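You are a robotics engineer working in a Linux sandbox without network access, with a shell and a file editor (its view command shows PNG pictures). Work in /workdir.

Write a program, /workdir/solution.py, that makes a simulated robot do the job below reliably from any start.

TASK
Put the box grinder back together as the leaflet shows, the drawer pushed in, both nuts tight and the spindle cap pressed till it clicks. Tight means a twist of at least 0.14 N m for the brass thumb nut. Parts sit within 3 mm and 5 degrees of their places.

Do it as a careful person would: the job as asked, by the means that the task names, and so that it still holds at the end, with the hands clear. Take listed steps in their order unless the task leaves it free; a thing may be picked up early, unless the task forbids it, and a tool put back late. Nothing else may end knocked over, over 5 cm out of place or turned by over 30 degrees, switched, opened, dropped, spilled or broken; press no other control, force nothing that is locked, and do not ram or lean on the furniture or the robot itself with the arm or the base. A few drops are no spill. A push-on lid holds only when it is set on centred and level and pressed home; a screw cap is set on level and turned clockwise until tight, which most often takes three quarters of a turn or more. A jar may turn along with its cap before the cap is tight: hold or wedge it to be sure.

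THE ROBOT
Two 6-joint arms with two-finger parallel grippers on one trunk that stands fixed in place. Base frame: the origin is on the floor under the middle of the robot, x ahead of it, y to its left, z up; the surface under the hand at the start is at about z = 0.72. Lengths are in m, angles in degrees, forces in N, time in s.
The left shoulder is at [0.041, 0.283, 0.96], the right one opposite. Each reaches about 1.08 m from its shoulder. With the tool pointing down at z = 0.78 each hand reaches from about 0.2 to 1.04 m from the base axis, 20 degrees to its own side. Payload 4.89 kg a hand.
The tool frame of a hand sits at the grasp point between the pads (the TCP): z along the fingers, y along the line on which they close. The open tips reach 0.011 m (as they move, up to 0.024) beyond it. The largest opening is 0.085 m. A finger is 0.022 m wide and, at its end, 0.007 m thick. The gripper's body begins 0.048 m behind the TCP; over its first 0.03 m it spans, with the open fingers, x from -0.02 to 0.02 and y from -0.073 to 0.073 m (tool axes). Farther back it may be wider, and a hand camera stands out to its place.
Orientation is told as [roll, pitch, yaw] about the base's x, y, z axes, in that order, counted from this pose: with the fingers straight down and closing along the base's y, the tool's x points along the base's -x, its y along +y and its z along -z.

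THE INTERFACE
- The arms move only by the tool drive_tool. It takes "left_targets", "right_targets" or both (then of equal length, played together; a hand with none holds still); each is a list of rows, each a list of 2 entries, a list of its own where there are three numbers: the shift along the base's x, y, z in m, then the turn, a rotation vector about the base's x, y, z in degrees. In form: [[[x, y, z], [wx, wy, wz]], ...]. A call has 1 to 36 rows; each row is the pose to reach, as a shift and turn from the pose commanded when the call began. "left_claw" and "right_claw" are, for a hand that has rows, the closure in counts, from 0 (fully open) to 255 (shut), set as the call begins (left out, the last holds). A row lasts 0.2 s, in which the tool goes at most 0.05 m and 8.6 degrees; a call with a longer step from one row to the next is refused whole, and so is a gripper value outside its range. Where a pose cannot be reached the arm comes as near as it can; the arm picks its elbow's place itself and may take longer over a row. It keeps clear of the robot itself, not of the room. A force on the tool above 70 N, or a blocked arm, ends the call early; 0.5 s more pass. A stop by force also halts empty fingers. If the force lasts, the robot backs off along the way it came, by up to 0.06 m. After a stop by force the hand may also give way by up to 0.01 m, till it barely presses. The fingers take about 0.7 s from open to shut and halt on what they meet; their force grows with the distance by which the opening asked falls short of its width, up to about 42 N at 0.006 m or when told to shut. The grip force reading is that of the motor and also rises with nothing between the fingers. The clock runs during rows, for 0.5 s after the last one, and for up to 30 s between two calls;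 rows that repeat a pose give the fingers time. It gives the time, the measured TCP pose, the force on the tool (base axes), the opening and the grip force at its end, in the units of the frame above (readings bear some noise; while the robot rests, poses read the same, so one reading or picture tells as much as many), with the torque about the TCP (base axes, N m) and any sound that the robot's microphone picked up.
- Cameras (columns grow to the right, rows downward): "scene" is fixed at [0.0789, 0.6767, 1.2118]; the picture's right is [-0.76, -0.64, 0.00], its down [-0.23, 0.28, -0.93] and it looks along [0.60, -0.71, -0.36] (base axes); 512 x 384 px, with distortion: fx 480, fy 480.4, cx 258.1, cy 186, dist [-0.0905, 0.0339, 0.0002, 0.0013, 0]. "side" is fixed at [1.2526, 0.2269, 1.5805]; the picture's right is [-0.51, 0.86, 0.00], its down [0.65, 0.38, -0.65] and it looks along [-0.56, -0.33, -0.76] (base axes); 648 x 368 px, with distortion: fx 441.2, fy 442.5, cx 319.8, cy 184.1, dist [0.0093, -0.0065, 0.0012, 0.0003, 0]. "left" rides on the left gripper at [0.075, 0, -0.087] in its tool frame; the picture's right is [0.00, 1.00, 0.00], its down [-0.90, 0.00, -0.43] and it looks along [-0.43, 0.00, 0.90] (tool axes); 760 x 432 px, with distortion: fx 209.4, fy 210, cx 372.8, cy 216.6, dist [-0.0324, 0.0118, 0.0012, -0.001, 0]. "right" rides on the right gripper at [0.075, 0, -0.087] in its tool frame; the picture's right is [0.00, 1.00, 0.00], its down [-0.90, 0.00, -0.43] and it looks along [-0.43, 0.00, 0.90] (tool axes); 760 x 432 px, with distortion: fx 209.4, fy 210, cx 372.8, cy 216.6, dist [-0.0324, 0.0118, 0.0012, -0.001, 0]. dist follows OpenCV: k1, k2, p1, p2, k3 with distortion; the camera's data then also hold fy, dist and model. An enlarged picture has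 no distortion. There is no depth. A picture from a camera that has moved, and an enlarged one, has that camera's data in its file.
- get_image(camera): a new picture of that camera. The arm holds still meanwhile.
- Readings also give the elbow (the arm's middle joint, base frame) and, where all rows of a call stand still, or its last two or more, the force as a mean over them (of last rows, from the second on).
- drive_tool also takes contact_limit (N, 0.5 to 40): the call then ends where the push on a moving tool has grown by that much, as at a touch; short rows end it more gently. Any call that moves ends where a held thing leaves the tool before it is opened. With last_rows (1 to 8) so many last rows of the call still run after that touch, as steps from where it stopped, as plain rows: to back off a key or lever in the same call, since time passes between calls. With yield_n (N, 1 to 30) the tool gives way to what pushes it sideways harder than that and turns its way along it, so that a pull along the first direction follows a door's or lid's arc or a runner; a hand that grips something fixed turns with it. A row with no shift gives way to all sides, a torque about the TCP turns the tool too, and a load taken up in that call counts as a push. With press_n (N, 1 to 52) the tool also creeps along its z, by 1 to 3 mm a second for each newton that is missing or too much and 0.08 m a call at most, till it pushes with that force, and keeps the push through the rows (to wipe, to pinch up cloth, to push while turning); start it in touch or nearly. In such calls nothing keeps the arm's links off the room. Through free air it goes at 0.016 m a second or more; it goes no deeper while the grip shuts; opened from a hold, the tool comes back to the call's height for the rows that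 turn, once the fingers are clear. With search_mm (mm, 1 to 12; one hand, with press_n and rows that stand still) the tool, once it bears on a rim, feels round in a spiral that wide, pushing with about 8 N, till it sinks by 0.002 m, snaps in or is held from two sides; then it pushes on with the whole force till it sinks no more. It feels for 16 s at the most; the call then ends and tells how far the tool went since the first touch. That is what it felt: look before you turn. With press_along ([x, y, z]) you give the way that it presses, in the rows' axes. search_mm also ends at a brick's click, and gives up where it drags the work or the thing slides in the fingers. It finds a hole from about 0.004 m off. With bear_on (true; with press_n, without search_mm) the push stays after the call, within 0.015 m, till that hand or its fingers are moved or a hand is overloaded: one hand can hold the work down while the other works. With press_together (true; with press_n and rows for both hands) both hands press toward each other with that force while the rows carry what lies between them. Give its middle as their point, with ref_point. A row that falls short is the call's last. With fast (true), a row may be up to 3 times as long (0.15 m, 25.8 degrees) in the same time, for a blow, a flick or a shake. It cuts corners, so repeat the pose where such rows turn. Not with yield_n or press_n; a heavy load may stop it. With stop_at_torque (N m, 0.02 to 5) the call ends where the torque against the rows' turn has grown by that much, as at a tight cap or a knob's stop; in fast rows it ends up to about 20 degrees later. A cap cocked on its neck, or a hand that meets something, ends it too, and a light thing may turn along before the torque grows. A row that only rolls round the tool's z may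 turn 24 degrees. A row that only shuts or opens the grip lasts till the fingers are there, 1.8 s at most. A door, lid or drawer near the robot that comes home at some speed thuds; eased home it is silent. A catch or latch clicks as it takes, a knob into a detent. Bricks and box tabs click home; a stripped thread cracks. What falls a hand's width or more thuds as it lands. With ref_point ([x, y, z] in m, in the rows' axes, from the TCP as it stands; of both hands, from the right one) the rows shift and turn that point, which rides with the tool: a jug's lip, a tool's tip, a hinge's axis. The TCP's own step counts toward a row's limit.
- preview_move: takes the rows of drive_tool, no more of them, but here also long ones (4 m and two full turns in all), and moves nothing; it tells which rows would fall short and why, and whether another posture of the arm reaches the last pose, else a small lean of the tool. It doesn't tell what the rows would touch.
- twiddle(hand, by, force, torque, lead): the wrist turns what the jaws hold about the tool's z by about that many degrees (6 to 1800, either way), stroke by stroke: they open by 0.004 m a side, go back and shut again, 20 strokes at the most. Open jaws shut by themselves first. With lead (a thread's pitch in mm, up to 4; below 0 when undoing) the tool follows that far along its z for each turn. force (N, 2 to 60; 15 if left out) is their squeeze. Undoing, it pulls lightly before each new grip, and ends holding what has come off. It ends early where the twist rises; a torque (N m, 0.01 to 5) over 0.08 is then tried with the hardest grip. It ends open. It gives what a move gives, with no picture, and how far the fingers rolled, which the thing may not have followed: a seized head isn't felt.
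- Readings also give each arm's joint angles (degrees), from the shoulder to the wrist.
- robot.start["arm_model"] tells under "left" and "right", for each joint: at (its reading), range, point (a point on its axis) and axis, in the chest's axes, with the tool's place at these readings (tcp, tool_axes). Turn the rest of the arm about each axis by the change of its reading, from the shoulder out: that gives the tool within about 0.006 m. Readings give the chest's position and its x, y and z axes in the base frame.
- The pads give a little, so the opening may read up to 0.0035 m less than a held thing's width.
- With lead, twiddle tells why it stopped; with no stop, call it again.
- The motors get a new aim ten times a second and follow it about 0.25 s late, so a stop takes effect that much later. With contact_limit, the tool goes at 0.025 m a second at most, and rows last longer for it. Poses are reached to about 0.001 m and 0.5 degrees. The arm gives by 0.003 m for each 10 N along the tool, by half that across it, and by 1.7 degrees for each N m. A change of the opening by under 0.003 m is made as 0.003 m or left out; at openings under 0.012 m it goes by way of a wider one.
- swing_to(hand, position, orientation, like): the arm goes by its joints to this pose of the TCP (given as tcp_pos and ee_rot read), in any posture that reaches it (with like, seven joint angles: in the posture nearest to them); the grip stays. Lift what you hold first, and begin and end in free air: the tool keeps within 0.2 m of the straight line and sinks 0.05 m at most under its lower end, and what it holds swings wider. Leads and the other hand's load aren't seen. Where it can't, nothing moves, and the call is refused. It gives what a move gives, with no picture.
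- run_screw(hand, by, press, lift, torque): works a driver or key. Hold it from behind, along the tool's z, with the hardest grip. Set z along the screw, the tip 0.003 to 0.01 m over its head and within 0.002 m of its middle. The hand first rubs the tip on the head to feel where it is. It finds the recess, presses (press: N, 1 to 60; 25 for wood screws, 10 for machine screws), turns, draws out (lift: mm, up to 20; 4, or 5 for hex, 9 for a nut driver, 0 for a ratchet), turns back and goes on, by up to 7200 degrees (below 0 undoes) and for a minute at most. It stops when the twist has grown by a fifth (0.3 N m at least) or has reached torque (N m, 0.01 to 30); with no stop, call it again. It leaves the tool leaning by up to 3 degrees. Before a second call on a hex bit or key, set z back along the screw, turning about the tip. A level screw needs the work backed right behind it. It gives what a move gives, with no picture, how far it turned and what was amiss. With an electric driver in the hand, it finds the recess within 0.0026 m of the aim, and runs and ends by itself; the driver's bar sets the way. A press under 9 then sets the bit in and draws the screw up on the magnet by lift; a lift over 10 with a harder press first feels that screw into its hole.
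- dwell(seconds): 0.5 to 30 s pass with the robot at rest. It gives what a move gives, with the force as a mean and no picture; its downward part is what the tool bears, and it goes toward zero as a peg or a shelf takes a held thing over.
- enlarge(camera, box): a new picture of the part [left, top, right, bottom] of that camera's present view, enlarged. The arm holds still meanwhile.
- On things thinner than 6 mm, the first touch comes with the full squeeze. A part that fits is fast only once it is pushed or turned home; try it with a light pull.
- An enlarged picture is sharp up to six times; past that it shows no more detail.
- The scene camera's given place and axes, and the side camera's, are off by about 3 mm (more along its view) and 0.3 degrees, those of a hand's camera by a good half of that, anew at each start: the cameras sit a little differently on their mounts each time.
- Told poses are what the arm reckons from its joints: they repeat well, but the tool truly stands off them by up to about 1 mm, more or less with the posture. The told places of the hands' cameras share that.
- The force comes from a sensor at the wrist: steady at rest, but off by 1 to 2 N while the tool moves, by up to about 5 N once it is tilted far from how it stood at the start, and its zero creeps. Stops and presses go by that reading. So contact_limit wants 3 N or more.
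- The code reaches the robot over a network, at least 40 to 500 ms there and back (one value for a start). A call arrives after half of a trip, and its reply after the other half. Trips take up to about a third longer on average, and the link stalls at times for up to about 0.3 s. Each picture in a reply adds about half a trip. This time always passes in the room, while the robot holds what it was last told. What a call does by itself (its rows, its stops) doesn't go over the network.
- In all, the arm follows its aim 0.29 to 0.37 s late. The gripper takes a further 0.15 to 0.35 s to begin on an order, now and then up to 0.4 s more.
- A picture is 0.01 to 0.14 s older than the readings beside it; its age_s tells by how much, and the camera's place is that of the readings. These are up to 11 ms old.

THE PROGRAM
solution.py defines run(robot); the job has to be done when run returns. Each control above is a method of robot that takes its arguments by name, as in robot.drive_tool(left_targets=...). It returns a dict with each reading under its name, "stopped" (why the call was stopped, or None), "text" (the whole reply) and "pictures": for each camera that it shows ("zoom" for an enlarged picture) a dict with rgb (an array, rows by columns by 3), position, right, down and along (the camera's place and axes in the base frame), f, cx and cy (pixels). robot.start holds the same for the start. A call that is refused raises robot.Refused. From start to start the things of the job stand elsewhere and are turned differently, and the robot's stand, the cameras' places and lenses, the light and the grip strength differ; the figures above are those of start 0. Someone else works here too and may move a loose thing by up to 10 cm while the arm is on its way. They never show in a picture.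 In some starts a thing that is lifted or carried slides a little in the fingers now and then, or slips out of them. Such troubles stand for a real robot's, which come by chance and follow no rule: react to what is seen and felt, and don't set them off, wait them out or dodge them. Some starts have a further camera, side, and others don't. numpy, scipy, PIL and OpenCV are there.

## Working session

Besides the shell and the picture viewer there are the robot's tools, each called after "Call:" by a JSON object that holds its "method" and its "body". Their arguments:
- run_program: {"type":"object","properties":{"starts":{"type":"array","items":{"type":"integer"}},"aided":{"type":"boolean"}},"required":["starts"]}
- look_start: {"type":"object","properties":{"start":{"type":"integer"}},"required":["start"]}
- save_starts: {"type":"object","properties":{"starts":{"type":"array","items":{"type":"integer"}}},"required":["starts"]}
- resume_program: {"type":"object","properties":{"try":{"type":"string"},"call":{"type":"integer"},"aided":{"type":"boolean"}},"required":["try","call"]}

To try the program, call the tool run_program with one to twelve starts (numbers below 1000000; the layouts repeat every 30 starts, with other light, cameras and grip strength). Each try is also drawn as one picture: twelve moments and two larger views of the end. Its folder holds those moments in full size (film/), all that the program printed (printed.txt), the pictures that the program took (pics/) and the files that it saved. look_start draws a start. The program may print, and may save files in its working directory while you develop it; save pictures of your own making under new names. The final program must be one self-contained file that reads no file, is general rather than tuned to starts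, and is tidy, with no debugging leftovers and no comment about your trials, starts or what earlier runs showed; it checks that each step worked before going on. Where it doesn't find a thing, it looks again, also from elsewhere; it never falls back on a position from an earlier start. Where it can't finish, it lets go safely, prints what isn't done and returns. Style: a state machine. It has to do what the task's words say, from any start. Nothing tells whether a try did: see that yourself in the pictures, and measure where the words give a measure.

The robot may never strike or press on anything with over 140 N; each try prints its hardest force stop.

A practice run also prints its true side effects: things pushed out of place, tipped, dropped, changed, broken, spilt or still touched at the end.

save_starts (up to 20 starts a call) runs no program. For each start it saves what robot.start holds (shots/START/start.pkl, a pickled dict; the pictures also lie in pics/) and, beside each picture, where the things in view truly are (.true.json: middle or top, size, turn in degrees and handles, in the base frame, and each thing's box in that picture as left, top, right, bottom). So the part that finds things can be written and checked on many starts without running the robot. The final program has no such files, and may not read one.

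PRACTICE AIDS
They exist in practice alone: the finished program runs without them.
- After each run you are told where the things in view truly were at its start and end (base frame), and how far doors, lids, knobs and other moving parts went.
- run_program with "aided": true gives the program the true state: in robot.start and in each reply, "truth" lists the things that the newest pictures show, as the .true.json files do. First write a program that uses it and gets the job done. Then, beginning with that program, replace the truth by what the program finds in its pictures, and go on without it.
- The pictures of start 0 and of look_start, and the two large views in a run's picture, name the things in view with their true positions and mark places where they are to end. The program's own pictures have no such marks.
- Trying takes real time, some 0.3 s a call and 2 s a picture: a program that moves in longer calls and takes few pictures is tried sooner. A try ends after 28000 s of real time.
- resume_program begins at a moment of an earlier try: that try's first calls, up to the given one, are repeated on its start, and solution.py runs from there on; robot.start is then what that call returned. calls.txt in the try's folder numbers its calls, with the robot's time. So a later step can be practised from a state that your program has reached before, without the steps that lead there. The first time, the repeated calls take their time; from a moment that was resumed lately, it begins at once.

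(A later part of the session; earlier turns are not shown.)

```bash
cd /workdir && cat src/d_arm.py src/h_plan.py
```

```text
# ---------------------------------------------------------------- the arms

ROW_SHIFT, ROW_TURN, MOST_ROWS = .04, 8.0, 36


class Trouble(Exception):
    """A step did not work out."""


class Lost(Trouble):
    """Something can't be found, however long it is looked for."""


class Arm:
    """One arm with its gripper and its camera."""

    def __init__(self, robot, name):
        self.robot, self.name = robot, name
        model = robot.start['arm_model'][name]
        point, axis = np.array(model['point']), np.array(model['axis'])
        self.side = axis[0, 2]
        self.base = robot.start['chest position'] + point[0]
        self.upper, self.fore = (np.linalg.norm(np.cross(point[i] - point[j], axis[1])) for i, j in ((3, 1), (4, 3)))
        self.offset = (point[5] - point[0]) @ axis[1]
        self.wrist = abs((point[6] - point[5]) @ axis[5])
        self.hand = abs((model['tcp'] - point[5]) @ axis[6])
        self.limits = np.array(model['range'])[[0, 1, 3, 4, 5, 6]]
        self.parking = pose((.42, -.4 * self.side, 1.05), DOWN)
        self.neighbour = self.bones(self.parking) * [1, -1, 1]      # the other arm, which is parked while this one works
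        self.lens = robot.start['pictures'][name]
        self.read(robot.start)
        self.aim = self.pose                    # the pose last commanded, around which the tool comes to rest
        self.told_mounts = [inv(self.pose) @ camera_pose(self.lens)]
        self.mount = self.told_mounts[0]        # the camera in the tool frame
        self.tint = None                        # the colour of the work board in its pictures
        self.held = None                        # the thing between the fingers
        self.heard_click = False

    def read(self, reply):
        R = Rotation.from_euler('xyz', reply[self.name + '_ee_rot'], degrees=True).as_matrix() @ DOWN
        self.pose = self.reading = pose(reply[self.name + '_tcp_pos'], R)
        self.width = reply[self.name + '_gripper_width']
        self.force = np.array(reply.get(self.name + '_mean force', reply[self.name + '_force']))
        self.reply = reply

    def call(self, control, **arguments):
        self.read(getattr(self.robot, control)(**arguments))
        self.aim = self.pose
        self.heard_click |= bool(re.search('heard:.*(click|snap)', self.reply['text']))
        if self.held and (self.width < .002 or 'left the tool' in self.reply['text']):
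            thing, self.held = self.held, None
            thing.attach(None)
            raise Trouble(f'the {thing.name} has slipped out of the fingers')
        return self.reply

    # ------------------------------------------------------------ kinematics

    def posture(self, T):
        """Joint angles, and the places of elbow, wrist joints and flange, at a tool pose; None if out of reach."""
        t = T[:3, 2]
        inner = T[:3, 3] - self.hand * t
        v = inner - self.base
        if np.hypot(*v[:2]) < .25:
            return None
        azimuth = np.arctan2(v[1], v[0]) - np.arcsin(self.offset / np.hypot(*v[:2]))
        e = np.array([np.cos(azimuth), np.sin(azimuth), 0])
        n = np.array([-e[1], e[0], 0])
        roll = unit([-t[2] * n[1], t[2] * n[0], t[0] * n[1] - t[1] * n[0]])
        outer = inner - self.wrist * roll
        out, up = (outer - self.base) @ e, outer[2] - self.base[2]
        bend = (out ** 2 + up ** 2 - self.upper ** 2 - self.fore ** 2) / (2 * self.upper * self.fore)
        if abs(bend) > np.cos(np.radians(16)) or abs(t @ n) > .9:
            return None
        elbow = np.arccos(bend)
        lift = np.arctan2(out, up) - np.arctan2(self.fore * np.sin(elbow), self.upper + self.fore * bend)
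        pitch = np.arctan2(-roll[2], roll @ e)
        spin = np.arctan2(roll @ T[:3, 1], -roll @ T[:3, 0])
        q = np.degrees([self.side * azimuth, lift, elbow, lift + elbow - pitch,
                        np.pi / 2 - self.side * np.arcsin(t @ n), self.side * spin])
        if (q < self.limits[:, 0] + 4).any() or (q > self.limits[:, 1] - 4).any():
            return None
        joint = self.base + self.upper * (np.sin(lift) * e + np.cos(lift) * Z)
        return q, np.array([joint, outer - self.offset * n, outer, inner, T[:3, 3] - .19 * t])

    def bones(self, T):
        """Points along the whole arm at a tool pose."""
        joints = np.vstack([self.base, self.posture(T)[1], T[:3, 3]])
        return np.linspace(joints[:-1], joints[1:], 8).reshape(-1, 3)

    def reaches(self, T):
        return self.posture(T) is not None

    def wrist_turn(self, T):
        """How far the wrist is turned at a tool pose; inf unless the arm reaches it with a little to spare."""
        posture = self.posture(shifted(T, .006 * unit(T[:3, 3] - self.base)))
        return abs(posture[0][5]) if posture and abs(posture[0][5]) < 168 else np.inf

    @functools.lru_cache(None)
    def range_at(self, height):
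        """How far from the shoulder the tool gets at this height when it points down."""
        return max(d for d in np.arange(.4, 1.2, .005) if self.reaches(pose([self.base[0] + d, self.base[1], height], DOWN)))

    def bearing(self, point):
        """The heading from the shoulder to a point."""
        return heading(point - self.base)

    def line(self, start, goal, shift=ROW_SHIFT, pivot=np.zeros(3)):
        """Poses from start to goal, rolling the way that the wrist allows; None if they are out of reach.
        The pivot, a point of the tool frame, goes in a straight line."""
        swing = turn_of(turn_between(start[:3, 2], goal[:3, 2]))
        roll = heading((turn(swing) @ start[:3, :3]).T @ goal[:3, 0])
        a, b = apply(start, pivot), apply(goal, pivot)
        for spin in (roll, roll - np.copysign(360, roll)):
            n = int(np.ceil(max(1, np.linalg.norm(b - a) / shift, np.hypot(spin, np.linalg.norm(swing)) / ROW_TURN)))
            path = []
            for s in np.arange(n + 1) / n:
                R = turn(s * swing) @ start[:3, :3] @ turn(s * spin * Z)
                path.append(pose(a + s * (b - a) - R @ pivot, R))
            postures = [self.posture(T) for T in path]
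            if all(postures[1:]) and np.abs(np.diff([p[0][5] for p in postures if p])).max(initial=0) < 90:
                return path[1:]
        return None

    # ------------------------------------------------------------ motion

    def rows(self, path):
        return [[(T[:3, 3] - self.aim[:3, 3]).tolist(), turn_of(T[:3, :3] @ self.aim[:3, :3].T).tolist()] for T in path]

    def follow(self, path, opening=None, **options):
        """Drive through these poses; tells why the arm stopped early, or None."""
        if opening is not None:
            options[self.name + '_claw'] = int(np.clip(round(254 * (1 - opening / OPEN)), 0, 255))
        while path:
            rows = list(itertools.takewhile(lambda row: np.linalg.norm(row[1]) < 170, self.rows(path[:MOST_ROWS])))
            if self.call('drive_tool', **{self.name + '_targets': rows}, **options)['stopped'] or 'press_n' in options:
                return self.reply['stopped']
            end, path = path[len(rows) - 1], path[len(rows):]
            if np.linalg.norm((end - self.pose)[:3, 3]) > .007 or turn_size(end, self.pose) > 4:
                return 'it does not get there'
            self.aim = mean_pose([end] * 3 + [self.pose]) if np.linalg.norm(rows[-1][0]) > .004 else end
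        return None

    def move(self, goal, speed=.2, **options):
        """Go straight to a pose."""
        path = self.line(self.aim, goal, min(ROW_SHIFT, speed * .2), self.held.placing[:3, 3] if self.held else np.zeros(3))
        if path is None:
            raise Trouble(f'the {self.name} arm does not reach there')
        return self.follow(path + [goal], **options)

    def set_opening(self, width):
        self.follow([self.aim], opening=width)

    def roll(self, T, end, opening, **options):
        """Set the opening, then roll round the z axis of a nearby pose, to this angle from it."""
        start = heading((inv(T) @ self.aim)[:3, 0])
        angles = np.linspace(start, end, int(abs(end - start) / 21) + 2)
        return self.follow([self.aim] + [T @ pose(R=turn(a * Z)) for a in angles], opening, **options)

    # ------------------------------------------------------------ the camera

    def picture(self, points, zoom=6.0):
        """An enlarged picture that shows all these points."""
        q = apply(inv(self.pose @ self.mount), points)
        q = q[:, :2] / np.maximum(q[:, 2:], .02)
        r2 = np.minimum((q * q).sum(1, keepdims=True), 3)
        uv = q * (1 + self.lens['dist'][0] * r2 + self.lens['dist'][1] * r2 * r2) * self.lens['f']
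        uv += [self.lens['cx'], self.lens['cy']]
        size = np.array(self.lens['rgb'].shape[1::-1])
        lo, hi = np.clip(uv.min(0), 0, size), np.clip(uv.max(0), 0, size)
        half = size / 2 * min(1, max(1 / zoom, *((hi - lo) / size)))
        middle = np.clip((lo + hi) / 2, half, size - half)
        box = [int(round(v)) for v in (*(middle - half), *(middle + half))]
        data = self.robot.enlarge(camera=self.name, box=box)['pictures']['zoom']
        self.told_mounts.append(inv(self.reading) @ camera_pose(data))
        self.pose = camera_pose(data) @ inv(mean_pose(self.told_mounts))
        return self.view(data, self.pose)

    def view(self, data, T):
        held = [(self.held.shape, T @ self.held.placing)] if self.held else []
        return View(data, T @ self.mount, [(gripper_shape(round(self.width / MM), False), T)] + held, self.tint)

    def picture_of(self, point, radius):
        across = (self.pose @ self.mount)[:3, :2].T * radius
        return self.picture(point + np.vstack([across, -across]))

    def calibrate(self):
        """Learn from a picture of the open fingers how the camera really sits."""
        tip, side = tip_reach(OPEN), OPEN / 2 + .012
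        view = self.picture(apply(self.pose, [[.011, side, tip + .005], [.011, -side, tip - .055], [.011, side, tip - .055]]))
        view.solids = []
        self.mount = true_mount(view, self.pose, (self.width + OPEN) / 2)


# ---------------------------------------------------------------- planning grips and places

Grip = collections.namedtuple('Grip', 'point width spins depth cost')
Hold = collections.namedtuple('Hold', 'tool width cost')
Seat = collections.namedtuple('Seat', 'places yaws way entry lead short lean')

# Where a part may be pinched: a point and the width there, the turns of the closing line about the part's z,
# and how far the finger tips reach past the point (mm, degrees).
GRIPS = dict(box=[Grip((0, 0, 73.5), 55.7, [a + b for a in (0, 180) for b in range(-45, 46, 15)], 4.5, 0)],
             drawer=[Grip((0, -18, 32), 70, (90, 270), 7, 0)],
             ring=[Grip((0, 0, 16), 40, range(15, 180, 30), 4, 0), Grip((0, 0, 10), 40, (90,), 4, 2)],
             spindle=[Grip((0, 0, 40), 13, (0,), 6, 0), Grip((0, 0, 45), 13, (0,), 5, .5)],
             hopper=[Grip((0, 0, 38), 17, (0,), 5.5, 0)],
             nut=[Grip((0, 0, 9), 21.8, (0,), 5, 0), Grip((0, 0, 6), 21.8, (0,), 3, 2)],
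             crank=[Grip((0, 0, 7.5), 17.8, (0, 180), 5, 0), Grip((72, 0, 18), 22, range(0, 360, 15), 6, 2)],
             cap=[Grip((0, 0, 6), 18, (0,), 3.5, 0)])
LOOKS_ALIKE = dict(box=360, drawer=360, ring=180, spindle=15, hopper=180, nut=15, crank=360, cap=15)    # after this turn

# Where a part belongs in the box's frame, at which turns, and the way in; how far out it first touches, how far out
# it is clear of everything, and how far out it may be let go (mm); how much the tool may lean from its axis (degrees).
SEATS = dict(drawer=Seat([(0, -21.5, BOX_FLOOR)], (0,), Y, 85, 116, 3, 25),
             ring=Seat([(0, 0, BOX_TOP)], (0, 180), -Z, 10, 36, 1.3, 20),
             spindle=Seat([(0, 0, 58)], range(0, 360, 15), -Z, 20, 45, 1.5, 62),
             hopper=Seat([(0, 0, 77.3)], (45, 225), -Z, 36, 82, 1.3, 20),
             nut=Seat([(STUD, STUD, 81.5), (-STUD, -STUD, 81.5)], range(0, 360, 15), -Z, 12, 50, 7.5, 4),
             crank=Seat([(0, 0, 121.5)], range(0, 360, 90), -Z, 25, 42, 1.3, 20),
             cap=Seat([(0, 0, 137)], range(0, 360, 15), -Z, 9, 31, 3.5, 20))
MOST_TILT = 62          # of the tool, from pointing down
MOST_SWEEP = 160        # of the wrist in one stroke
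APPROACH, LIFT = .045, .03


class Goal:
    """A place for a part, in the frame of its host if it has one, and the way out from there."""

    def __init__(self, host, placing, out, cost=0.0):
        self.host, self.placing, self.out, self.cost = host, placing, out, cost

    def pose(self, share=0.0):
        T = shifted(self.placing, share * self.out)
        return self.host.pose @ T if self.host else T


def opening_for(width):
    return min(OPEN, width + .012)


@functools.lru_cache(None)
def holds_of(kind):
    """The poses of the tool in a part's frame at which it can pinch the part, the handiest first."""
    holds = []
    for grip in GRIPS[kind]:
        leans = (0, 10, -10, 20, -20) if kind in ('box', 'drawer', 'hopper') else np.arange(-180, 180, 7.5 if kind == 'spindle' else 15)
        for spin, lean, side, share in itertools.product(grip.spins, leans, (0, 4, -4), (1, .6, .2)):
            R = turn(spin * Z) @ turn(lean * Y) @ DOWN
            tcp = np.array(grip.point) * MM + R @ [side * MM, 0, grip.depth * share * MM - tip_reach(grip.width * MM)]
            cost = grip.cost + abs(lean) / 40 + abs(side) / 4 + 2 * (1 - share)
            holds.append(Hold(pose(tcp, R), grip.width * MM, cost + (kind == 'ring') * abs(wrap(spin, 180)) / 60))
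    return sorted(holds, key=lambda hold: hold.cost)


@functools.lru_cache(None)
def fits_between_pads(kind, i):
    hold = holds_of(kind)[i]
    points = apply(inv(hold.tool), SHAPES[kind].skin)
    return all(gripper_shape(round(width / MM)).distance(points).min() > .7 * MM
               for width in (hold.width + .003, opening_for(hold.width)))


def can_seat(kind, tool):
    """Whether a part can be put in with the tool at this pose in its frame."""
    on_axis = dict(nut=1.5, crank=20).get(kind, np.inf) * MM
    return angle(tool[:3, 2], -Z) < SEATS[kind].lean and np.hypot(*tool[:2, 3]) < on_axis


def sits(thing):
    """Whether a part on the box is in its place."""
    seat, T = SEATS[thing.kind], thing.placing
    yaw = min(abs(wrap(heading(T[:3, 0]) - yaw)) for yaw in seat.yaws) if len(seat.yaws) <= 2 else 0
    return np.linalg.norm(T[:3, 3] / MM - seat.places, axis=1).min() < 2.3 and max(yaw, angle(T[:3, 2], Z)) < 4


class Planner:
    def __init__(self, world, arms):
        self.world, self.arms = world, arms
        self.hemmed_in = []     # parts that can't be gripped, perhaps for the box

    def room_for(self, *things):
        return Room(self.world, [t for t in self.world.things.values() if t in things or t.host in things])

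    def loose_parts(self):
        return [t for t in self.world.things.values() if t.kind in SEATS and t.host is None and t.pose is not None]

    # ------------------------------------------------------------ places

    def seats(self, thing):
        """The poses in which a part may be let go on the box."""
        seat, box = SEATS[thing.kind], self.world['box']
        if thing.kind == 'drawer':
            return [Goal(box, pose(MM * (seat.places[0] - out * seat.way)), MM * ((out - seat.lead) * seat.way + 2 * Z), (out - 36) / 3)
                    for out in range(36, 47, 2)]
        if thing.kind in ('crank', 'cap'):
            under, top = (self.world['spindle'].placing, .08) if thing.kind == 'crank' else (self.world['crank'].placing, .014)
            place = [*apply(under, top * Z)[:2], seat.places[0][2] * MM]
            return [Goal(box, pose(place, turn(yaw * Z)), seat.lead * MM * Z, abs(yaw) / 90 * (thing.kind == 'crank'))
                    for yaw in wrap(heading(under[:3, 0]) + np.array(seat.yaws))]
        taken = [t.placing[:3, 3] for t in self.world.things.values() if t.kind == thing.kind and t.host is box and t is not thing]
        places = [p for p in np.array(seat.places) * MM if all(np.linalg.norm(p - q) > .03 for q in taken)]
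        return [Goal(box, pose(p, turn(yaw * Z)), -seat.way * seat.lead * MM) for p in places for yaw in seat.yaws]

    def plan_of_others(self, thing):
        """Where the other things stand, seen from above."""
        points = self.room_for(thing).points
        return np.unique(np.round(points[points[:, 2] < self.world.table + .2, :2] / .006), axis=0) * .006

    def level_spots(self, radius, rim):
        """Places on the board, or on the table within some distance of its near edge, with this much level room."""
        x, y = np.mgrid[-.15 - rim:.15:.015, -.3:.301:.015].reshape(2, -1)
        spots = apply(self.world.board, np.stack([x, y, 0 * x], 1))
        spots = spots[np.abs(self.world.off_board(spots)) > radius]
        spots[:, 2] = self.world.floor(spots)
        return spots

    def free_spot(self, thing):
        """A roomy place to set a part down, which both arms reach easily."""
        spots = self.level_spots(thing.shape.radius + .012, thing.shape.radius + .07)
        room = cKDTree(self.plan_of_others(thing)).query(spots[:, :2])[0]
        stretch = np.max([np.linalg.norm((spots - arm.base)[:, :2], axis=1) for arm in self.arms], axis=0)
        return spots[np.argmax(np.minimum(room, .16) - np.maximum(stretch - .76, 0) - .1 * stretch)]

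    def rests(self, thing, attitudes):
        """Poses in which to set a part down for a new grip, for some attitudes with their costs."""
        spot, shape, goals = self.free_spot(thing), thing.shape, []
        for R, cost in attitudes:
            T = self.world.resting(shape, pose(spot - R @ shape.middle, R))
            goals += [Goal(None, shifted(T, drop * MM * Z), LIFT * Z, cost + drop / 2) for drop in (0, 1.5, 3, 4.5)]
        return goals

    def workable(self, B, others, spare=0.0):
        """Whether the drawer has a free way into the box at this pose, and the arms reach the places of all parts."""
        todo = self.loose_parts()
        if any(np.linalg.norm(thing.middle - B[:3, 3]) < .27 + spare for thing in self.hemmed_in):
            return False
        if self.world['drawer'] in todo:
            x, y = ((others - B[:2, 3]) @ B[:2, :2]).T
            if ((np.abs(x) < .062 + spare) & (y < 0) & (y > -.205 - spare)).any():
                return False
        for thing in todo:
            seat = SEATS[thing.kind]
            arm = min(self.arms, key=lambda arm: np.linalg.norm(thing.middle - arm.base))
            for place in seat.places:
                point = apply(B, MM * (place - seat.lead * seat.way + GRIPS[thing.kind][0].point)) + .025 * Z
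                if np.hypot(*(point - arm.base)[:2]) > arm.range_at(round(point[2], 2)) - .01 - spare:
                    return False
        return True

    def box_should_move(self):
        """Whether the box stands badly for the rest of the work, can still be taken by its collar, and has a better place."""
        box = self.world['box']
        if self.world['spindle'].host is box:
            return False
        self.hemmed_in = [thing for thing in self.loose_parts() if not self.can_pick(thing)]
        return not self.workable(box.pose, self.room_for(box, self.world['drawer']).points[:, :2]) and bool(self.box_places())

    def box_places(self, most=6):
        """Poses of the box that suit the rest of the work, the least change first."""
        world, box = self.world, self.world['box']
        others = self.plan_of_others(box)
        in_the_way = self.room_for(box, world['drawer']).points[::3, :2]
        spots = np.vstack([box.pose[:3, 3], self.level_spots(.066, .1)])
        spots = spots[cKDTree(others).query(spots[:, :2])[0] > .085]
        yaws = np.arange(-180, 180, 15)
        costs = np.linalg.norm(spots - box.pose[:3, 3], axis=1) / .04 + np.maximum(np.abs(spots[:, 1]) - .15, 0) / .01
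        costs = (costs + 6 * (world.off_board(spots) > 0))[:, None] + np.abs(yaws) / 90
        corners = np.array(list(itertools.product((-.0617, .0617), (-.0617, .0617), (0,))))
        goals = []
        for i, j in zip(*np.unravel_index(np.argsort(costs, axis=None), costs.shape)):
            B = pose(spots[i], turn((heading(box.pose[:3, 0]) + yaws[j]) * Z))
            beside = np.linalg.norm(np.maximum(np.abs((others - B[:2, 3]) @ B[:2, :2]) - .0617, 0), axis=1).min()
            if np.ptp(world.floor(apply(B, corners))) == 0 and beside > .022 and self.workable(B, in_the_way, .012):
                goals.append(Goal(None, B, .01 * Z, costs[i, j] + max(0, .05 - beside) / .01))
                if len(goals) >= 20 * most:
                    break
        return sorted(goals, key=lambda goal: goal.cost)[:most]

    def choices(self, thing):
        """Lists of goals for a thing, the best first: its own places; then, for a new grip, a roomy spot where it stands upright,
        or lies with its top toward the robot, or lies as it is."""
        if thing.kind == 'box':
            yield self.box_places()
            return
        yield self.seats(thing)
        if thing.kind != 'spindle':
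            yield self.rests(thing, [(turn(yaw * Z), 0) for yaw in range(0, 360, 15)])
        sides = [turn_between(unit(up), Z) for up, _ in RESTS[thing.kind] if abs(up[2]) < .5]
        flips = (0, 180) if LOOKS_ALIKE[thing.kind] <= 180 else (0,)
        yield self.rests(thing, [(turn((180 + yaw - heading(R[:, 2])) * Z) @ R @ turn(flip * Z), abs(yaw) / 30)
                                 for R in sides for flip in flips for yaw in range(-90, 91, 15)])
        yield self.rests(thing, [(turn(yaw * Z) @ thing.pose[:3, :3], 0) for yaw in range(0, 360, 30)])

    # ------------------------------------------------------------ grips

    def strain(self, arm, T, width):
        """How awkward a tool pose is for the arm; inf if it is out of reach or too low."""
        tilt = angle(T[:3, 2], -Z)
        if tilt > MOST_TILT:
            return np.inf
        hull = gripper_shape(round(width / MM)).hull
        points = apply(T, hull)
        if (points[:, 2] - self.world.floor(points, .002) < MM + .05 * (tip_reach(width) - hull[:, 2])).any():
            return np.inf
        return (tilt / 35) ** 2 + arm.wrist_turn(T) / 150

    def easiest(self, room, arm, width, options):
        """Of some options (item, cost, tool poses, wanted clearance), the cheapest free one and its cost."""
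        strained = [(cost + self.strain(arm, poses[0], width), item, poses, wanted) for item, cost, poses, wanted in options]
        best = np.inf, None
        for cost, item, poses, wanted in sorted(strained, key=first):
            if cost >= best[0]:
                break
            gap = np.inf if max(map(arm.wrist_turn, poses)) < np.inf else 0
            for T in poses:
                gap = min(gap, room.gap(arm, T, opening_for(width), .012) if gap > MM else 0)
            if gap > MM:
                best = min(best, (cost + max(0, wanted - gap) / .003, item), key=first)
        return best

    def best_goal(self, room, arm, thing, tool, width, goals):
        """The goal to which a part is most easily brought with the tool at this pose in its frame, and the cost."""
        retreat = tool @ pose(-APPROACH * Z)
        options = [(goal, goal.cost, [goal.pose(s) @ tool for s in (0, 1, .5)] + [goal.pose() @ retreat], 0 if goal.host else .01)
                   for goal in goals if not goal.host or can_seat(thing.kind, tool)]
        return self.easiest(room, arm, width, options)

    def best_pick(self, room, arm, thing, hold):
        """The look-alike pose of a part at which a hold is most easily taken, and the cost."""
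        T = thing.pose
        if LOOKS_ALIKE[thing.kind] < 90:
            T = T @ pose(R=turn(heading(T[2, :3]) * Z))
        options = []
        for spin in range(0, 360, LOOKS_ALIKE[thing.kind]):
            alike = T @ pose(R=turn(spin * Z))
            tool = alike @ hold.tool
            ways = (0 * Z, -APPROACH * tool[:3, 2], -APPROACH / 2 * tool[:3, 2], LIFT * Z)
            options.append((alike, 0, [shifted(tool, way) for way in ways], .01))
        return self.easiest(room, arm, hold.width, options)

    def can_pick(self, thing):
        room = self.room_for(thing)
        return any(self.best_pick(room, arm, thing, hold)[1] is not None and fits_between_pads(thing.kind, i)
                   for i, hold in enumerate(holds_of(thing.kind)) for arm in self.arms)

    def plan_pick(self, thing, shunned=()):
        """The arm, the hold and the thing's look-alike pose for a pick that brings the work furthest."""
        room, picks = self.room_for(thing), {}
        for goals in filter(None, self.choices(thing)):
            best, least = (np.inf, None), min(goal.cost for goal in goals)
            for (i, hold), arm in itertools.product(enumerate(holds_of(thing.kind)), self.arms):
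                cost = hold.cost + 2 * np.linalg.norm(thing.middle - arm.base) + 3 * shunned.count((arm, i))
                if cost + least >= best[0] - .3:
                    continue
                if (arm, i) not in picks:
                    picks[arm, i] = self.best_pick(room, arm, thing, hold)
                cost += picks[arm, i][0]
                if cost + least < best[0] and fits_between_pads(thing.kind, i):
                    cost += self.best_goal(room, arm, thing, hold.tool, hold.width, goals)[0]
                    best = min(best, (cost, (arm, i, picks[arm, i][1])), key=first)
            if best[1]:
                return best[1]
        raise Trouble(f'there is no way to take hold of the {thing.name}')

    def plan_place(self, arm, may_seat):
        """Where to bring the held thing, as it now sits between the pads."""
        thing = arm.held
        room = self.room_for(thing)
        for goals in self.choices(thing):
            goal = self.best_goal(room, arm, thing, inv(thing.placing), arm.width, [g for g in goals if may_seat or not g.host])[1]
            if goal:
                return goal
        raise Trouble(f'there is no place for the {thing.name}')

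    def plan_reach(self, near_arm, thing, paths, width, away):
        """The arm, and which of some tool paths in the box's frame, with which to work on a part there."""
        room, B = self.room_for(thing), self.world['box'].pose
        for arm in sorted(self.arms, key=lambda arm: arm is not near_arm):
            options = [(path, turn_size(B @ path[0], arm.pose) / 90, [B @ shifted(T, k * away) for k in (0, 1) for T in path], 0)
                       for path in paths]
            path = self.easiest(room, arm, max(0, width - .012), options)[1]
            if path:
                return arm, path
        raise Trouble(f'there is no way to get at the {thing.name}')

    def plan_sweep(self, arm, thing, tool, width):
        """From which angle to which the tool can roll round a part, starting from this pose."""
        room = self.room_for(thing)

        def free(a):
            T = tool @ pose(R=turn(a * Z))
            return arm.wrist_turn(T) < np.inf and room.gap(arm, T, width) > MM

        back, on = (10 * len(list(itertools.takewhile(free, range(step, 20 * step, step)))) for step in (-10, 10))
        if back + on < 40:
            raise Trouble(f'there is no room to turn the {thing.name}')
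        start = -min(back, max(MOST_SWEEP / 2, MOST_SWEEP - on))
        return start, min(on, start + MOST_SWEEP)
```

```bash
cd /workdir && cat src/f_find.py src/g_look.py
```

```text
# ---------------------------------------------------------------- finding things

CELL = .004
SEED_STUFF = dict(box=[WALNUT], hopper=[GREEN], drawer=[PINE, WALNUT], ring=[WHITE], spindle=[WHITE, STEEL],
                  stand=[PINE], nut=[BRASS], cap=[BLACK], crank=[PINE, STEEL])


class Finder:
    """Finds things in pictures, by their colours and their edges."""

    def __init__(self, world):
        self.world = world

    def evidence(self, view, uv, logs):
        """For each material, how much more these pixels look like it than like the bare table or board."""
        likeness = view.likeness(logs)
        on_board = self.world.off_board(view.on_plane(uv, self.world.table + BOARD_HEIGHT)) < -.003
        return likeness - np.where(on_board, likeness[..., GREY], likeness[..., PINE])[..., None]

    @staticmethod
    def cells(lo, hi, height):
        x, y = np.meshgrid(np.arange(lo[0], hi[0], CELL), np.arange(lo[1], hi[1], CELL), indexing='ij')
        return np.stack([x, y, 0 * x + height], -1)

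    @staticmethod
    def mosaic(views, cells, measure, others=()):
        """A measure of the pictures, averaged over those that show each cell."""
        total = count = 0
        for view in views:
            uv = view.project(cells)
            seen = view.within(uv) * sample(view.uncovered(others), uv)
            total, count = total + seen * measure(view, uv), count + seen
        return (total / np.maximum(count, 1)).astype(np.float32)

    # ------------------------------------------------------------ the surroundings

    @staticmethod
    def sheet(cells, found, size, open_behind):
        """The pose of the rectangle that best covers the cells where something was found."""
        n = int(np.hypot(*size) / 2 / CELL) + 10
        kernel_cells = np.mgrid[-n:n + 1, -n:n + 1, :1][..., 0].transpose(1, 2, 0) * CELL
        best = []
        for yaw in range(-45, 46, 2):
            q = (kernel_cells @ turn(yaw * Z))[..., :2]
            out = (np.abs(q) - np.array(size) / 2).max(-1)
            kernel = 1. * (out < 0) * (out > -.04) - 1. * (out > 0) * (out < .03) * (q[..., 0] < (size[0] / 2 if open_behind else 1))
            match = cv2.filter2D(found, -1, (kernel / np.abs(kernel).sum()).astype(np.float32), borderType=cv2.BORDER_CONSTANT)
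            best.append((match.max(), yaw, cells.reshape(-1, 3)[match.argmax()]))
        match, yaw, place = max(best, key=first)
        return pose(place, turn(yaw * Z)) if match > .12 else None

    def surroundings(self, views):
        """Find the board, the leaflet and the cloth; tells whether the board was seen."""
        world, level = self.world, (10, 10, 3, .01, .01, 2)
        cells = self.cells((.3, -.8), (1.25, .8), world.table + BOARD_HEIGHT)
        grey = self.mosaic(views, cells, lambda view, uv: (view.likeness(sample(view.log, uv))[..., GREY] > .15) - .4)
        board = self.sheet(cells, grey, BOARD_SIZE, False)
        if board is None:
            return False
        world.board = fit(SHAPES['board'], board, views, level, 10, wobble=1)
        world.table = world.board[2, 3] - BOARD_HEIGHT
        cells[..., 2] = world.table
        pale = self.mosaic(views, cells, lambda view, uv: view.looks_pale(sample(view.log, uv)) - .4)
        strip = self.sheet(cells, np.where(world.off_board(cells) < WORK_MARGIN, pale, -.4), (.05, .42), True)
        if strip is not None:
            leaflet = strip @ pose(-.025 * X, turn(26.8 * Y))
            world['leaflet'].pose = fit(SHAPES['leaflet'], leaflet, views, (10, 10, .1, .01, .01, 2), 10, wobble=1)
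        cloth = []
        for height in np.arange(.01, .115, .02):
            layer = cells[::3, ::3] + height * Z
            blue = self.mosaic(views, layer, lambda view, uv: view.likeness(sample(view.log, uv))[..., BLUE] > .1)
            cloth.append(layer[cv2.morphologyEx(blue, cv2.MORPH_OPEN, np.ones((3, 3))) > .7])
        cloth = np.vstack(cloth)
        world.clutter = cloth[(world.off_board(cloth) > 0) & (world.off_board(cloth) < WORK_MARGIN)]
        return True

    # ------------------------------------------------------------ the parts

    def seeds(self, thing, views, around, spread, most):
        """Places where something of the thing's size and colours shows."""
        world, shape = self.world, thing.shape
        height = world.table + BOARD_HEIGHT / 2 + dict(spindle=.012, box=.05).get(thing.kind, shape.middle[2])
        cells = self.cells(around[:2] - spread, around[:2] + spread, height)

        def measure(view, uv):
            blur = max(.5, CELL / 3 / view.pixel(around))
            logs = cv2.GaussianBlur(view.log, (0, 0), blur)
            colour = self.evidence(view, uv, sample(logs, uv))[..., SEED_STUFF[thing.kind]].max(-1)
            edges = np.clip(np.linalg.norm(view.log - cv2.GaussianBlur(view.log, (0, 0), 1.5 * blur), axis=2) / .08 - .3, 0, 1)
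            edges = sample(cv2.GaussianBlur(edges, (0, 0), blur), uv)
            edges *= np.abs(world.off_board(view.on_plane(uv, world.table + BOARD_HEIGHT)) + .001) > .008
            return np.maximum(colour, 0) + edges * (.8 if thing.kind in ('drawer', 'crank') else .2)

        found = self.mosaic(views, cells, measure, world.solids([thing])) * (world.off_board(cells) < .22)
        size = dict(spindle=.008, crank=.018).get(thing.kind, .42 * shape.radius) / CELL
        found = cv2.GaussianBlur(found, (0, 0), size) - .7 * cv2.GaussianBlur(found, (0, 0), 2.5 * size)
        peaks = np.argwhere((found == cv2.dilate(found, np.ones((int(4 * size) | 1,) * 2))) & (found > max(.02, .3 * found.max())))
        return [cells[i, j] for i, j in sorted(peaks, key=lambda ij: -found[tuple(ij)])[:most]]

    def matcher(self, thing, views, spot, spread, pixel):
        """A function that tells which of many shifts of a pose matches the pictures best, at a coarse scale."""
        shape, others, tables = thing.shape, self.world.solids([thing]), []
        for view in views:
            half = int((spread + 1.3 * shape.radius) / pixel * 1.3)
            zoom = pixel / view.pixel(spot)
            uv = view.project(spot) + np.mgrid[-half:half + 1, -half:half + 1].T * zoom
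            logs = sample(cv2.GaussianBlur(view.log, (0, 0), .4 * zoom), uv)
            inside = view.within(uv, 2 * zoom)[..., None]
            tables.append((view, uv[0, 0], zoom, (edge_maps(logs) - .3) * inside, self.evidence(view, uv, logs) * inside))

        def best(T, shifts):
            score = 0
            for view, corner, zoom, edges, evidence in tables:
                points, _, normals = view.edge_points(shape, T, others, 220)
                face, stuff = shape.face(apply(inv(T), view.eye))
                for table, at, layer, weight in ((edges, points, edge_bins(normals), 1 / 80),
                                                 (evidence, apply(T, face), stuff, .5 / shape.bulk)):
                    uv = np.clip((view.project(at + shifts[:, None]) - corner) / zoom + .5, 0, len(table) - 1).astype(int)
                    score = score + weight * table[uv[..., 1], uv[..., 0], layer].sum(1)
            return score.max(), shifted(T, shifts[score.argmax()])
        return best

    def guesses(self, thing, views, spot, spread):
        """The resting poses near a spot that roughly match the pictures best, two for each way of lying."""
        world, shape = self.world, thing.shape
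        pixel = np.clip(shape.radius / 24, .7 * MM, 2.2 * MM)
        n = int(spread / 2 / pixel) + 1
        shifts = np.mgrid[-n:n + 1, -n:n + 1, :1].reshape(3, -1).T * 2 * pixel
        shifts = shifts[np.linalg.norm(shifts, axis=1) <= 2 * n * pixel]
        best = self.matcher(thing, views, spot, spread, pixel)
        leans = [np.eye(3)]
        if abs(world.off_board(spot)) < .6 * shape.radius + .005 and thing.kind in ('ring', 'nut', 'cap', 'drawer'):
            outward = unit([world.off_board(spot + MM * e) - world.off_board(spot) for e in (X, Y, Z)])
            leans += [turn(a * np.cross(Z, outward)) for a in ((9,) if thing.kind == 'drawer' else (12, 24))]
        kept = []
        for up, period in RESTS[thing.kind]:
            found = []
            yaws = np.linspace(0, period, 1 + int(np.radians(period) * shape.radius / 4.5 / pixel), endpoint=False)
            for lean, yaw in itertools.product(leans if abs(up[2]) == 1 else leans[:1], yaws):
                R = lean @ turn(yaw * Z) @ turn_between(unit(up), Z)
                T = world.resting(shape, pose(spot - R @ shape.middle, R))
                found.append(best(T, world.settle(shape, T, shifts)))
            found.sort(key=first, reverse=True)
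            apart = [entry for entry in found if turn_size(entry[1], found[0][1]) > (20 if period else 10)]
            kept += found[:1] + apart[:1]
        return [T for score, T in kept if score > .4 * max(kept, key=first)[0]]

    def merit(self, thing, T, views):
        """How well a pose matches the pictures by its edges and its colours: about 1 if it is right."""
        shape, others, scores = thing.shape, self.world.solids([thing]), []
        for view in views:
            edges = edge_support(shape, T, view, others)
            face, stuff = shape.face(apply(inv(T), view.eye), 32)
            seen = view.sees(apply(T, face), others)
            if len(edges) and seen.any():
                uv = view.project(apply(T, face[seen]))[None]
                colours = self.evidence(view, uv, sample(view.log, uv))[0, np.arange(seen.sum()), stuff[seen]]
                scores.append((edges - .3).sum() / (.4 * min(500, len(shape.lines) + 40)) + colours.sum() / shape.bulk / 8)
        return float(np.mean(scores)) if scores else -1.0

    def search(self, thing, views, spot, spread):
        """The merit of the best pose for a thing near a spot, and that pose."""
        shape, others = thing.shape, self.world.solids([thing])
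        probes = spot + .7 * shape.radius * np.array([X, Y, -X, -Y, 0 * Z])
        shown = [(view.sees(probes, others).mean() ** 2 / view.pixel(spot) * unit(view.eye - spot)[2], view) for view in views]
        views = [view for worth, view in sorted(shown, key=first, reverse=True)[:3] if worth > 0]
        found = [(-1.0, pose(spot - shape.middle))]
        for T in self.guesses(thing, views, spot, spread) if views else ():
            T = fit(shape, T, views, (4, 4, 3, 6, 6, 8), max(3, shape.radius / MM / 9), others, wobble=.5)
            adrift = max(self.world.headroom(shape, T, .003), -self.world.headroom(shape, T, -.003))
            found.append((self.merit(thing, T, views) - .05 * np.clip(adrift / MM - 1.5, 0, 3), T))
        return max(found, key=first)

    def candidates(self, thing, views, around, spread, most=4):
        """Likely poses of a thing within some distance of a place, with their merits, the best first."""
        near = (.85 if thing.kind == 'crank' else .6) * thing.shape.radius + .004
        found = [self.search(thing, views, seed, near) for seed in self.seeds(thing, views, around, spread, most)]
        return sorted(found, key=first, reverse=True)

    def slid(self, thing, view, pads):
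        """The pose of a held thing that may have sagged or swung between the pads.
        pads: a frame between them, with y along their closing line and z toward the ground."""
        best = self.matcher(thing, [view], thing.middle, .016, np.clip(thing.shape.radius / 40, .4 * MM, 1.2 * MM))
        shifts = np.mgrid[-2:3, :1, -6:17].reshape(3, -1).T * MM @ pads[:3, :3].T
        return max((best(turned(thing.pose, turn(a * pads[:3, 1]), pads[:3, 3]), shifts) for a in range(-42, 43, 3)), key=first)[1]


# ---------------------------------------------------------------- looking around

SURE = dict(box=.5, hopper=.5, nut=.5, drawer=.55, spindle=.9, crank=.75, ring=.7, cap=.8, stand=.7)
CONFIRMED = collections.defaultdict(lambda: .55, cap=.33)     # the merit that a thing needs in close views
SEEN = .5               # the share of its edges that has to show for a thing to be where it is thought


class Lookout:
    """Takes the cameras to where they see the things, and keeps the world up to date."""

    def __init__(self, robot, world, arms):
        self.robot, self.world, self.arms = robot, world, arms
        self.finder = Finder(world)
        self.surveys = 0
        self.visits = collections.Counter()

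    def park(self, arm):
        if np.linalg.norm((arm.pose - arm.parking)[:3, 3]) > .01:
            travel(self.world, arm, arm.parking)

    def use(self, arm):
        """Get the other arm out of the way."""
        self.park(self.arms[arm is self.arms[0]])
        return arm

    def nearest_arm(self, point):
        return min(self.arms, key=lambda arm: (not arm.held, np.linalg.norm(point - arm.base)))

    # ------------------------------------------------------------ from high above

    def sweep(self):
        """Overlapping pictures of the whole work area, each time from somewhat different places."""
        dx, dy = [(0, 0), (.04, -.08), (-.05, .08)][self.surveys % 3]
        self.surveys += 1
        columns, views = [(.34, -.14), (.10, -.40)], {arm: [] for arm in self.arms}
        for row, (x, pitch) in enumerate([(.6, 0), (.76, 0), (.91, -12)]):
            for ys in columns[::(-1) ** row]:
                paths = [next(filter(None, (arm.line(arm.aim, pose((x + dx - back, y + dy, 1.04), turn(pitch * Y) @ DOWN))
                                            for back in np.arange(0, .3, .02)))) for arm, y in zip(self.arms, ys)]
                n = max(map(len, paths)) + 1
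                reply = self.robot.drive_tool(**{arm.name + '_targets': arm.rows((path + path[-1:] * n)[:n])
                                                 for arm, path in zip(self.arms, paths)})
                for arm in self.arms:
                    arm.read(reply)
                    arm.aim = arm.pose
                    views[arm].append(arm.picture(apply(arm.pose @ arm.mount, [[0, -.92, 1], [0, .1, 1]])))
        for arm, taken in views.items():
            arm.tint = tint_of(taken)
            for view in taken:
                view.tint = arm.tint
        return [view for taken in views.values() for view in taken]

    def survey(self):
        """Look for everything that has no known place; tells what is still missing."""
        world = self.world
        for arm in self.arms:
            if self.surveys:
                self.park(arm)
            else:
                arm.calibrate()
        views = self.sweep()
        if world.board is None and not self.finder.surroundings(views):
            return ['work board']
        missing = [thing for thing in world.things.values() if thing.placing is None and thing.kind in SURE]
        for thing in missing:
            for merit, T in self.finder.candidates(thing, views, world.board[:3, 3], .56)[:1]:
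                thing.pose = T if merit > SURE[thing.kind] else None
        for thing in missing:
            if thing.pose is None and thing.kind != 'stand':
                self.examine(thing, self.finder.candidates(thing, views, world.board[:3, 3], .56, 8)[:4])
        return [thing.name for thing in missing if thing.pose is None and thing.kind != 'stand']

    # ------------------------------------------------------------ from close by

    def view_from(self, arm, point, radius, toward, things):
        """A picture of a place from about the given direction; None if the camera can't get there."""
        room, home = Room(self.world), unit((arm.base - point) * [1, 1, 0])
        solids = self.world.solids(things)
        attitudes = sorted(itertools.product((0, -15, -30, -45), (0, 25, -25, 50, -50, 80, -80, 120, -120)),
                           key=lambda entry: abs(entry[1]) / 2 - entry[0])
        for scale, back in sorted(itertools.product((1, 1.25, 1.6), (0, .25, .5, .9, -.25)), key=lambda e: e[0] + abs(e[1])):
            distance = scale * (.19 + .8 * radius)
            eye = point + distance * unit(unit(toward) + back * home)
            if any(shape.hides(apply(inv(T), [point + .009 * unit(eye - point)]), apply(inv(T), eye))[0] for shape, T in solids):
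                continue
            for pitch, yaw in attitudes:
                R = turn((.6 * arm.bearing(point) + yaw) * Z) @ turn(pitch * Y) @ DOWN
                ray = R.T @ (point - eye)
                T = pose(eye - R @ arm.mount[:3, 3], R)
                if radius / distance - .56 < ray[0] / ray[2] < .3 and abs(ray[1]) < .75 * ray[2] and room.gap(arm, T, arm.width) > .022:
                    if room.route(arm, T, arm.width) is not None:
                        travel(self.world, arm, T)
                        return arm.picture_of(point, radius)
        return None

    def either_side(self, arm, point, ahead, thing):
        """Two level directions about square to this one, the hand's side first. They differ from one look at a thing to the next."""
        side = turn((90, 55, 125)[self.visits[thing] % 3] * Z) @ unit(ahead * [1, 1, 0])
        self.visits[thing] += 1
        return np.copysign(1, side @ (arm.pose[:3, 3] - point)) * np.array([side, -side])

    def close_views(self, arm, point, radius, thing):
        """Two pictures of a place, from either side."""
        sides = self.either_side(arm, point, point - arm.base, thing)
        return [view for side in sides if (view := self.view_from(arm, point, radius, Z + .38 * side, [thing]))]

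    def close_look(self, thing, T, spread):
        """Look closely for a thing near a pose, and take its pose over if it is there."""
        point, shape = apply(T, thing.shape.middle), thing.shape
        views = self.close_views(self.use(self.nearest_arm(point)), point, shape.radius + spread / 2 + .008, thing)
        merit, T = self.finder.search(thing, views, point, spread)
        if merit < CONFIRMED[thing.kind] - .03 * sum(other.host is thing for other in self.world.things.values()):
            return False
        if angle(T[:3, 2], Z) < 4 and abs(self.world.off_board(point)) > .3 * shape.radius:
            T = turned(T, turn_between(T[:3, 2], Z), point)
            T = fit(shape, T, views, (1, 1, 1, .2, .2, 2), 1.5, self.world.solids([thing]))
        thing.pose = T
        return True

    def examine(self, thing, candidates):
        return any(self.close_look(thing, T, .5 * thing.shape.radius + .006) for _, T in candidates)

    def locate(self, thing):
        self.hunt(thing)
        if thing.kind == 'box':
            self.find_doorway()

    def hunt(self, thing):
        """Measure a thing closely where it was last known; failing that, look around there, then everywhere."""
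        if thing.pose is not None:
            if self.close_look(thing, thing.pose, .2 * thing.shape.radius + .006):
                return
            place = thing.middle * [1, 1, 0] + (self.world.table + .02) * Z
            views = self.close_views(self.use(self.nearest_arm(place)), place, .13, thing)
            thing.pose = None
            if self.examine(thing, [c for c in self.finder.candidates(thing, views, place, .2) if c[0] > .3][:2]):
                return
        for _ in range(3):
            if thing.name not in self.survey() and self.close_look(thing, thing.pose, .2 * thing.shape.radius + .006):
                return
            thing.pose = None
        raise Lost(f'the {thing.name} was not found')

    def find_doorway(self):
        """Turn the box's pose so that its opening is on the right side."""
        box, drawer, shown = self.world['box'], self.world['drawer'], []
        poses = [box.pose, box.pose @ pose(R=turn(180 * Z))]
        for T in poses:
            box.pose, face = T, apply(T, np.array([0, -82 if drawer.host is box else -62, 25]) * MM)
            view = self.view_from(self.use(self.nearest_arm(box.middle)), face, .06, Z - .85 * T[:3, 1], [box, drawer])
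            sign, others = ((drawer.shape, drawer.pose), [drawer]) if drawer.host is box else ((SHAPES['doorway'], T), [])
            support = edge_support(*sign, view, self.world.solids(others)) if view else []
            shown.append(np.mean(support) if len(support) > 20 else .45)
        box.pose = poses[int(np.argmax(shown))]

    def sight_box(self, arm, R):
        """Measure the box with the tool turned to R, from where most of it shows past the held thing."""
        box, outlooks = self.world['box'], []
        top, room = apply(box.pose, BOX_TOP * MM * Z), Room(self.world)
        for height, along, across in itertools.product((.17, .21, .26), np.arange(-.08, .2, .02), (0, -.05, .05)):
            eye = top + height * Z + (along * R[:, 0] + across * R[:, 1]) * [1, 1, 0]
            T = pose(eye - R @ arm.mount[:3, 3], R)
            held = (arm.held.shape, T @ arm.held.placing)
            if min(room.gap(arm, T, arm.width), room.gap_to(*held), self.world.headroom(*held)) > .02:
                shown = arm.view(arm.lens, T).edge_points(box.shape, box.pose, self.world.solids([box]), 200)[0]
                outlooks.append((len(shown) / np.sqrt(np.linalg.norm(eye - top)), T))
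        for _, T in sorted(outlooks, key=first, reverse=True)[:2]:
            travel(self.world, arm, T)
            if self.recheck(arm, box):
                return True
        return False

    def views_on_box(self, thing, spot, radius, toward):
        """Two pictures of a spot of a part on the box, from either side of a direction. The box is measured on the way."""
        box, arm, views = self.world['box'], self.use(self.nearest_arm(thing.middle)), []
        on_axis = [self.world['spindle'], self.world['cap']]
        for _ in range(2):
            point, ahead = apply(thing.pose, spot), box.pose[:3, :3] @ toward
            for side in self.either_side(arm, point, ahead if toward[:2].any() else point - arm.base, thing):
                view = self.view_from(arm, point, radius, ahead + .5 * side, [thing] + on_axis)
                if view and self.recheck(arm, box):
                    views.append(view)
            if views:
                break
            self.locate(box)
        return views

    def inspect(self, thing):
        """Measure a part that is somewhere on its way into its seat; tells whether it shows there."""
        seat, shape = SEATS[thing.kind], thing.shape
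        spot, toward = (np.array([0, -.04, .025]), Z - .85 * Y) if thing.kind == 'drawer' else (shape.middle, Z)
        views = self.views_on_box(thing, spot, shape.radius + .015, toward)
        home = shifted(thing.placing, seat.way * ((np.array(seat.places[0]) * MM - thing.placing[:3, 3]) @ seat.way))
        guesses = [self.world['box'].pose @ shifted(home, -out * MM * seat.way) for out in range(0, seat.entry + 3, 3)]
        return self.refit(thing, guesses, views, (2, 2, 2, 2, 2, 3), 3)

    def find_square(self):
        """Measure where the spindle's top stands in the box, and how its square is turned."""
        spindle, shape = self.world['spindle'], SHAPES['square']
        views = self.views_on_box(spindle, shape.middle, .016, Z)
        guesses = [spindle.pose @ pose(1.3 * MM * way, turn(yaw * Z)) for yaw in range(0, 90, 15) for way in (0 * X, X, Y, -X, -Y)]
        if not self.refit(spindle, guesses, views, (1, 1, .5, .3, .3, 6), 1.5, shape):
            raise Trouble("the spindle's square does not show")

    def find_crank(self):
        """Measure which way the crank on the spindle points."""
        crank = self.world['crank']
        views = self.views_on_box(crank, .01 * Z, .085, Z)
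        guesses = [crank.pose @ pose(R=turn(yaw * Z)) for yaw in range(0, 360, 3)]
        if not self.refit(crank, guesses, views, (1, 1, 1, 1, 1, 3), 3):
            raise Trouble('the crank does not show on the spindle')

    def refit(self, thing, guesses, views, doubt, reach, shape=None):
        """Take over the pose that suits the pictures best, starting from some guesses; tells whether the thing shows there."""
        shape, others = shape or thing.shape, self.world.solids([thing])
        fits = [fit(shape, T, views, doubt, reach, others, wobble=.1 if len(views) > 1 else .02) for T in guesses]
        share, T = max(((agreement(shape, T, views, others), T) for T in fits), key=first)
        if share >= SEEN:
            thing.pose = T
        return share >= SEEN

    # ------------------------------------------------------------ from where the hand stands

    def recheck(self, arm, thing, doubt=(1, 1, .5, .25, .25, 1.5)):
        view = arm.picture_of(thing.middle, thing.shape.radius + .006)
        return self.refit(thing, [thing.pose], [view], doubt, 2 * max(doubt[:3]) + 1)

    def check_grip(self, arm):
        """Measure how the held thing sits between the pads; tells whether it shows there."""
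        thing = arm.held
        view, others = arm.picture_of(thing.middle, thing.shape.radius + .008), self.world.solids([thing])
        view.solids, found = view.solids[:1], []
        closing = arm.pose[:3, 1]
        across = unit(np.cross(Z, closing))
        pads = pose(apply(arm.pose, (tip_reach(arm.width) - .005) * Z), np.stack([across, closing, np.cross(across, closing)], 1))
        snug, loose = (.6, .3, .4, .5, 1, 1), (1.2, .4, 3, 1, 5, 1.5)
        guesses = [(thing.pose, snug, .04), (self.finder.slid(thing, view, pads), loose, 0)]
        if thing.kind == 'ring':
            guesses += [(thing.pose @ pose(R=turn(yaw * Z)), snug, 0) for yaw in range(-15, 16, 3)]
        for T, doubt, bonus in guesses:
            T = fit(thing.shape, T, [view], doubt, 2.5, others, pads[:3, :3], .02)
            found.append((agreement(thing.shape, T, [view], others) + bonus, T))
        share, T = max(found, key=first)
        if share >= SEEN:
            thing.pose = T
        return share >= SEEN
```

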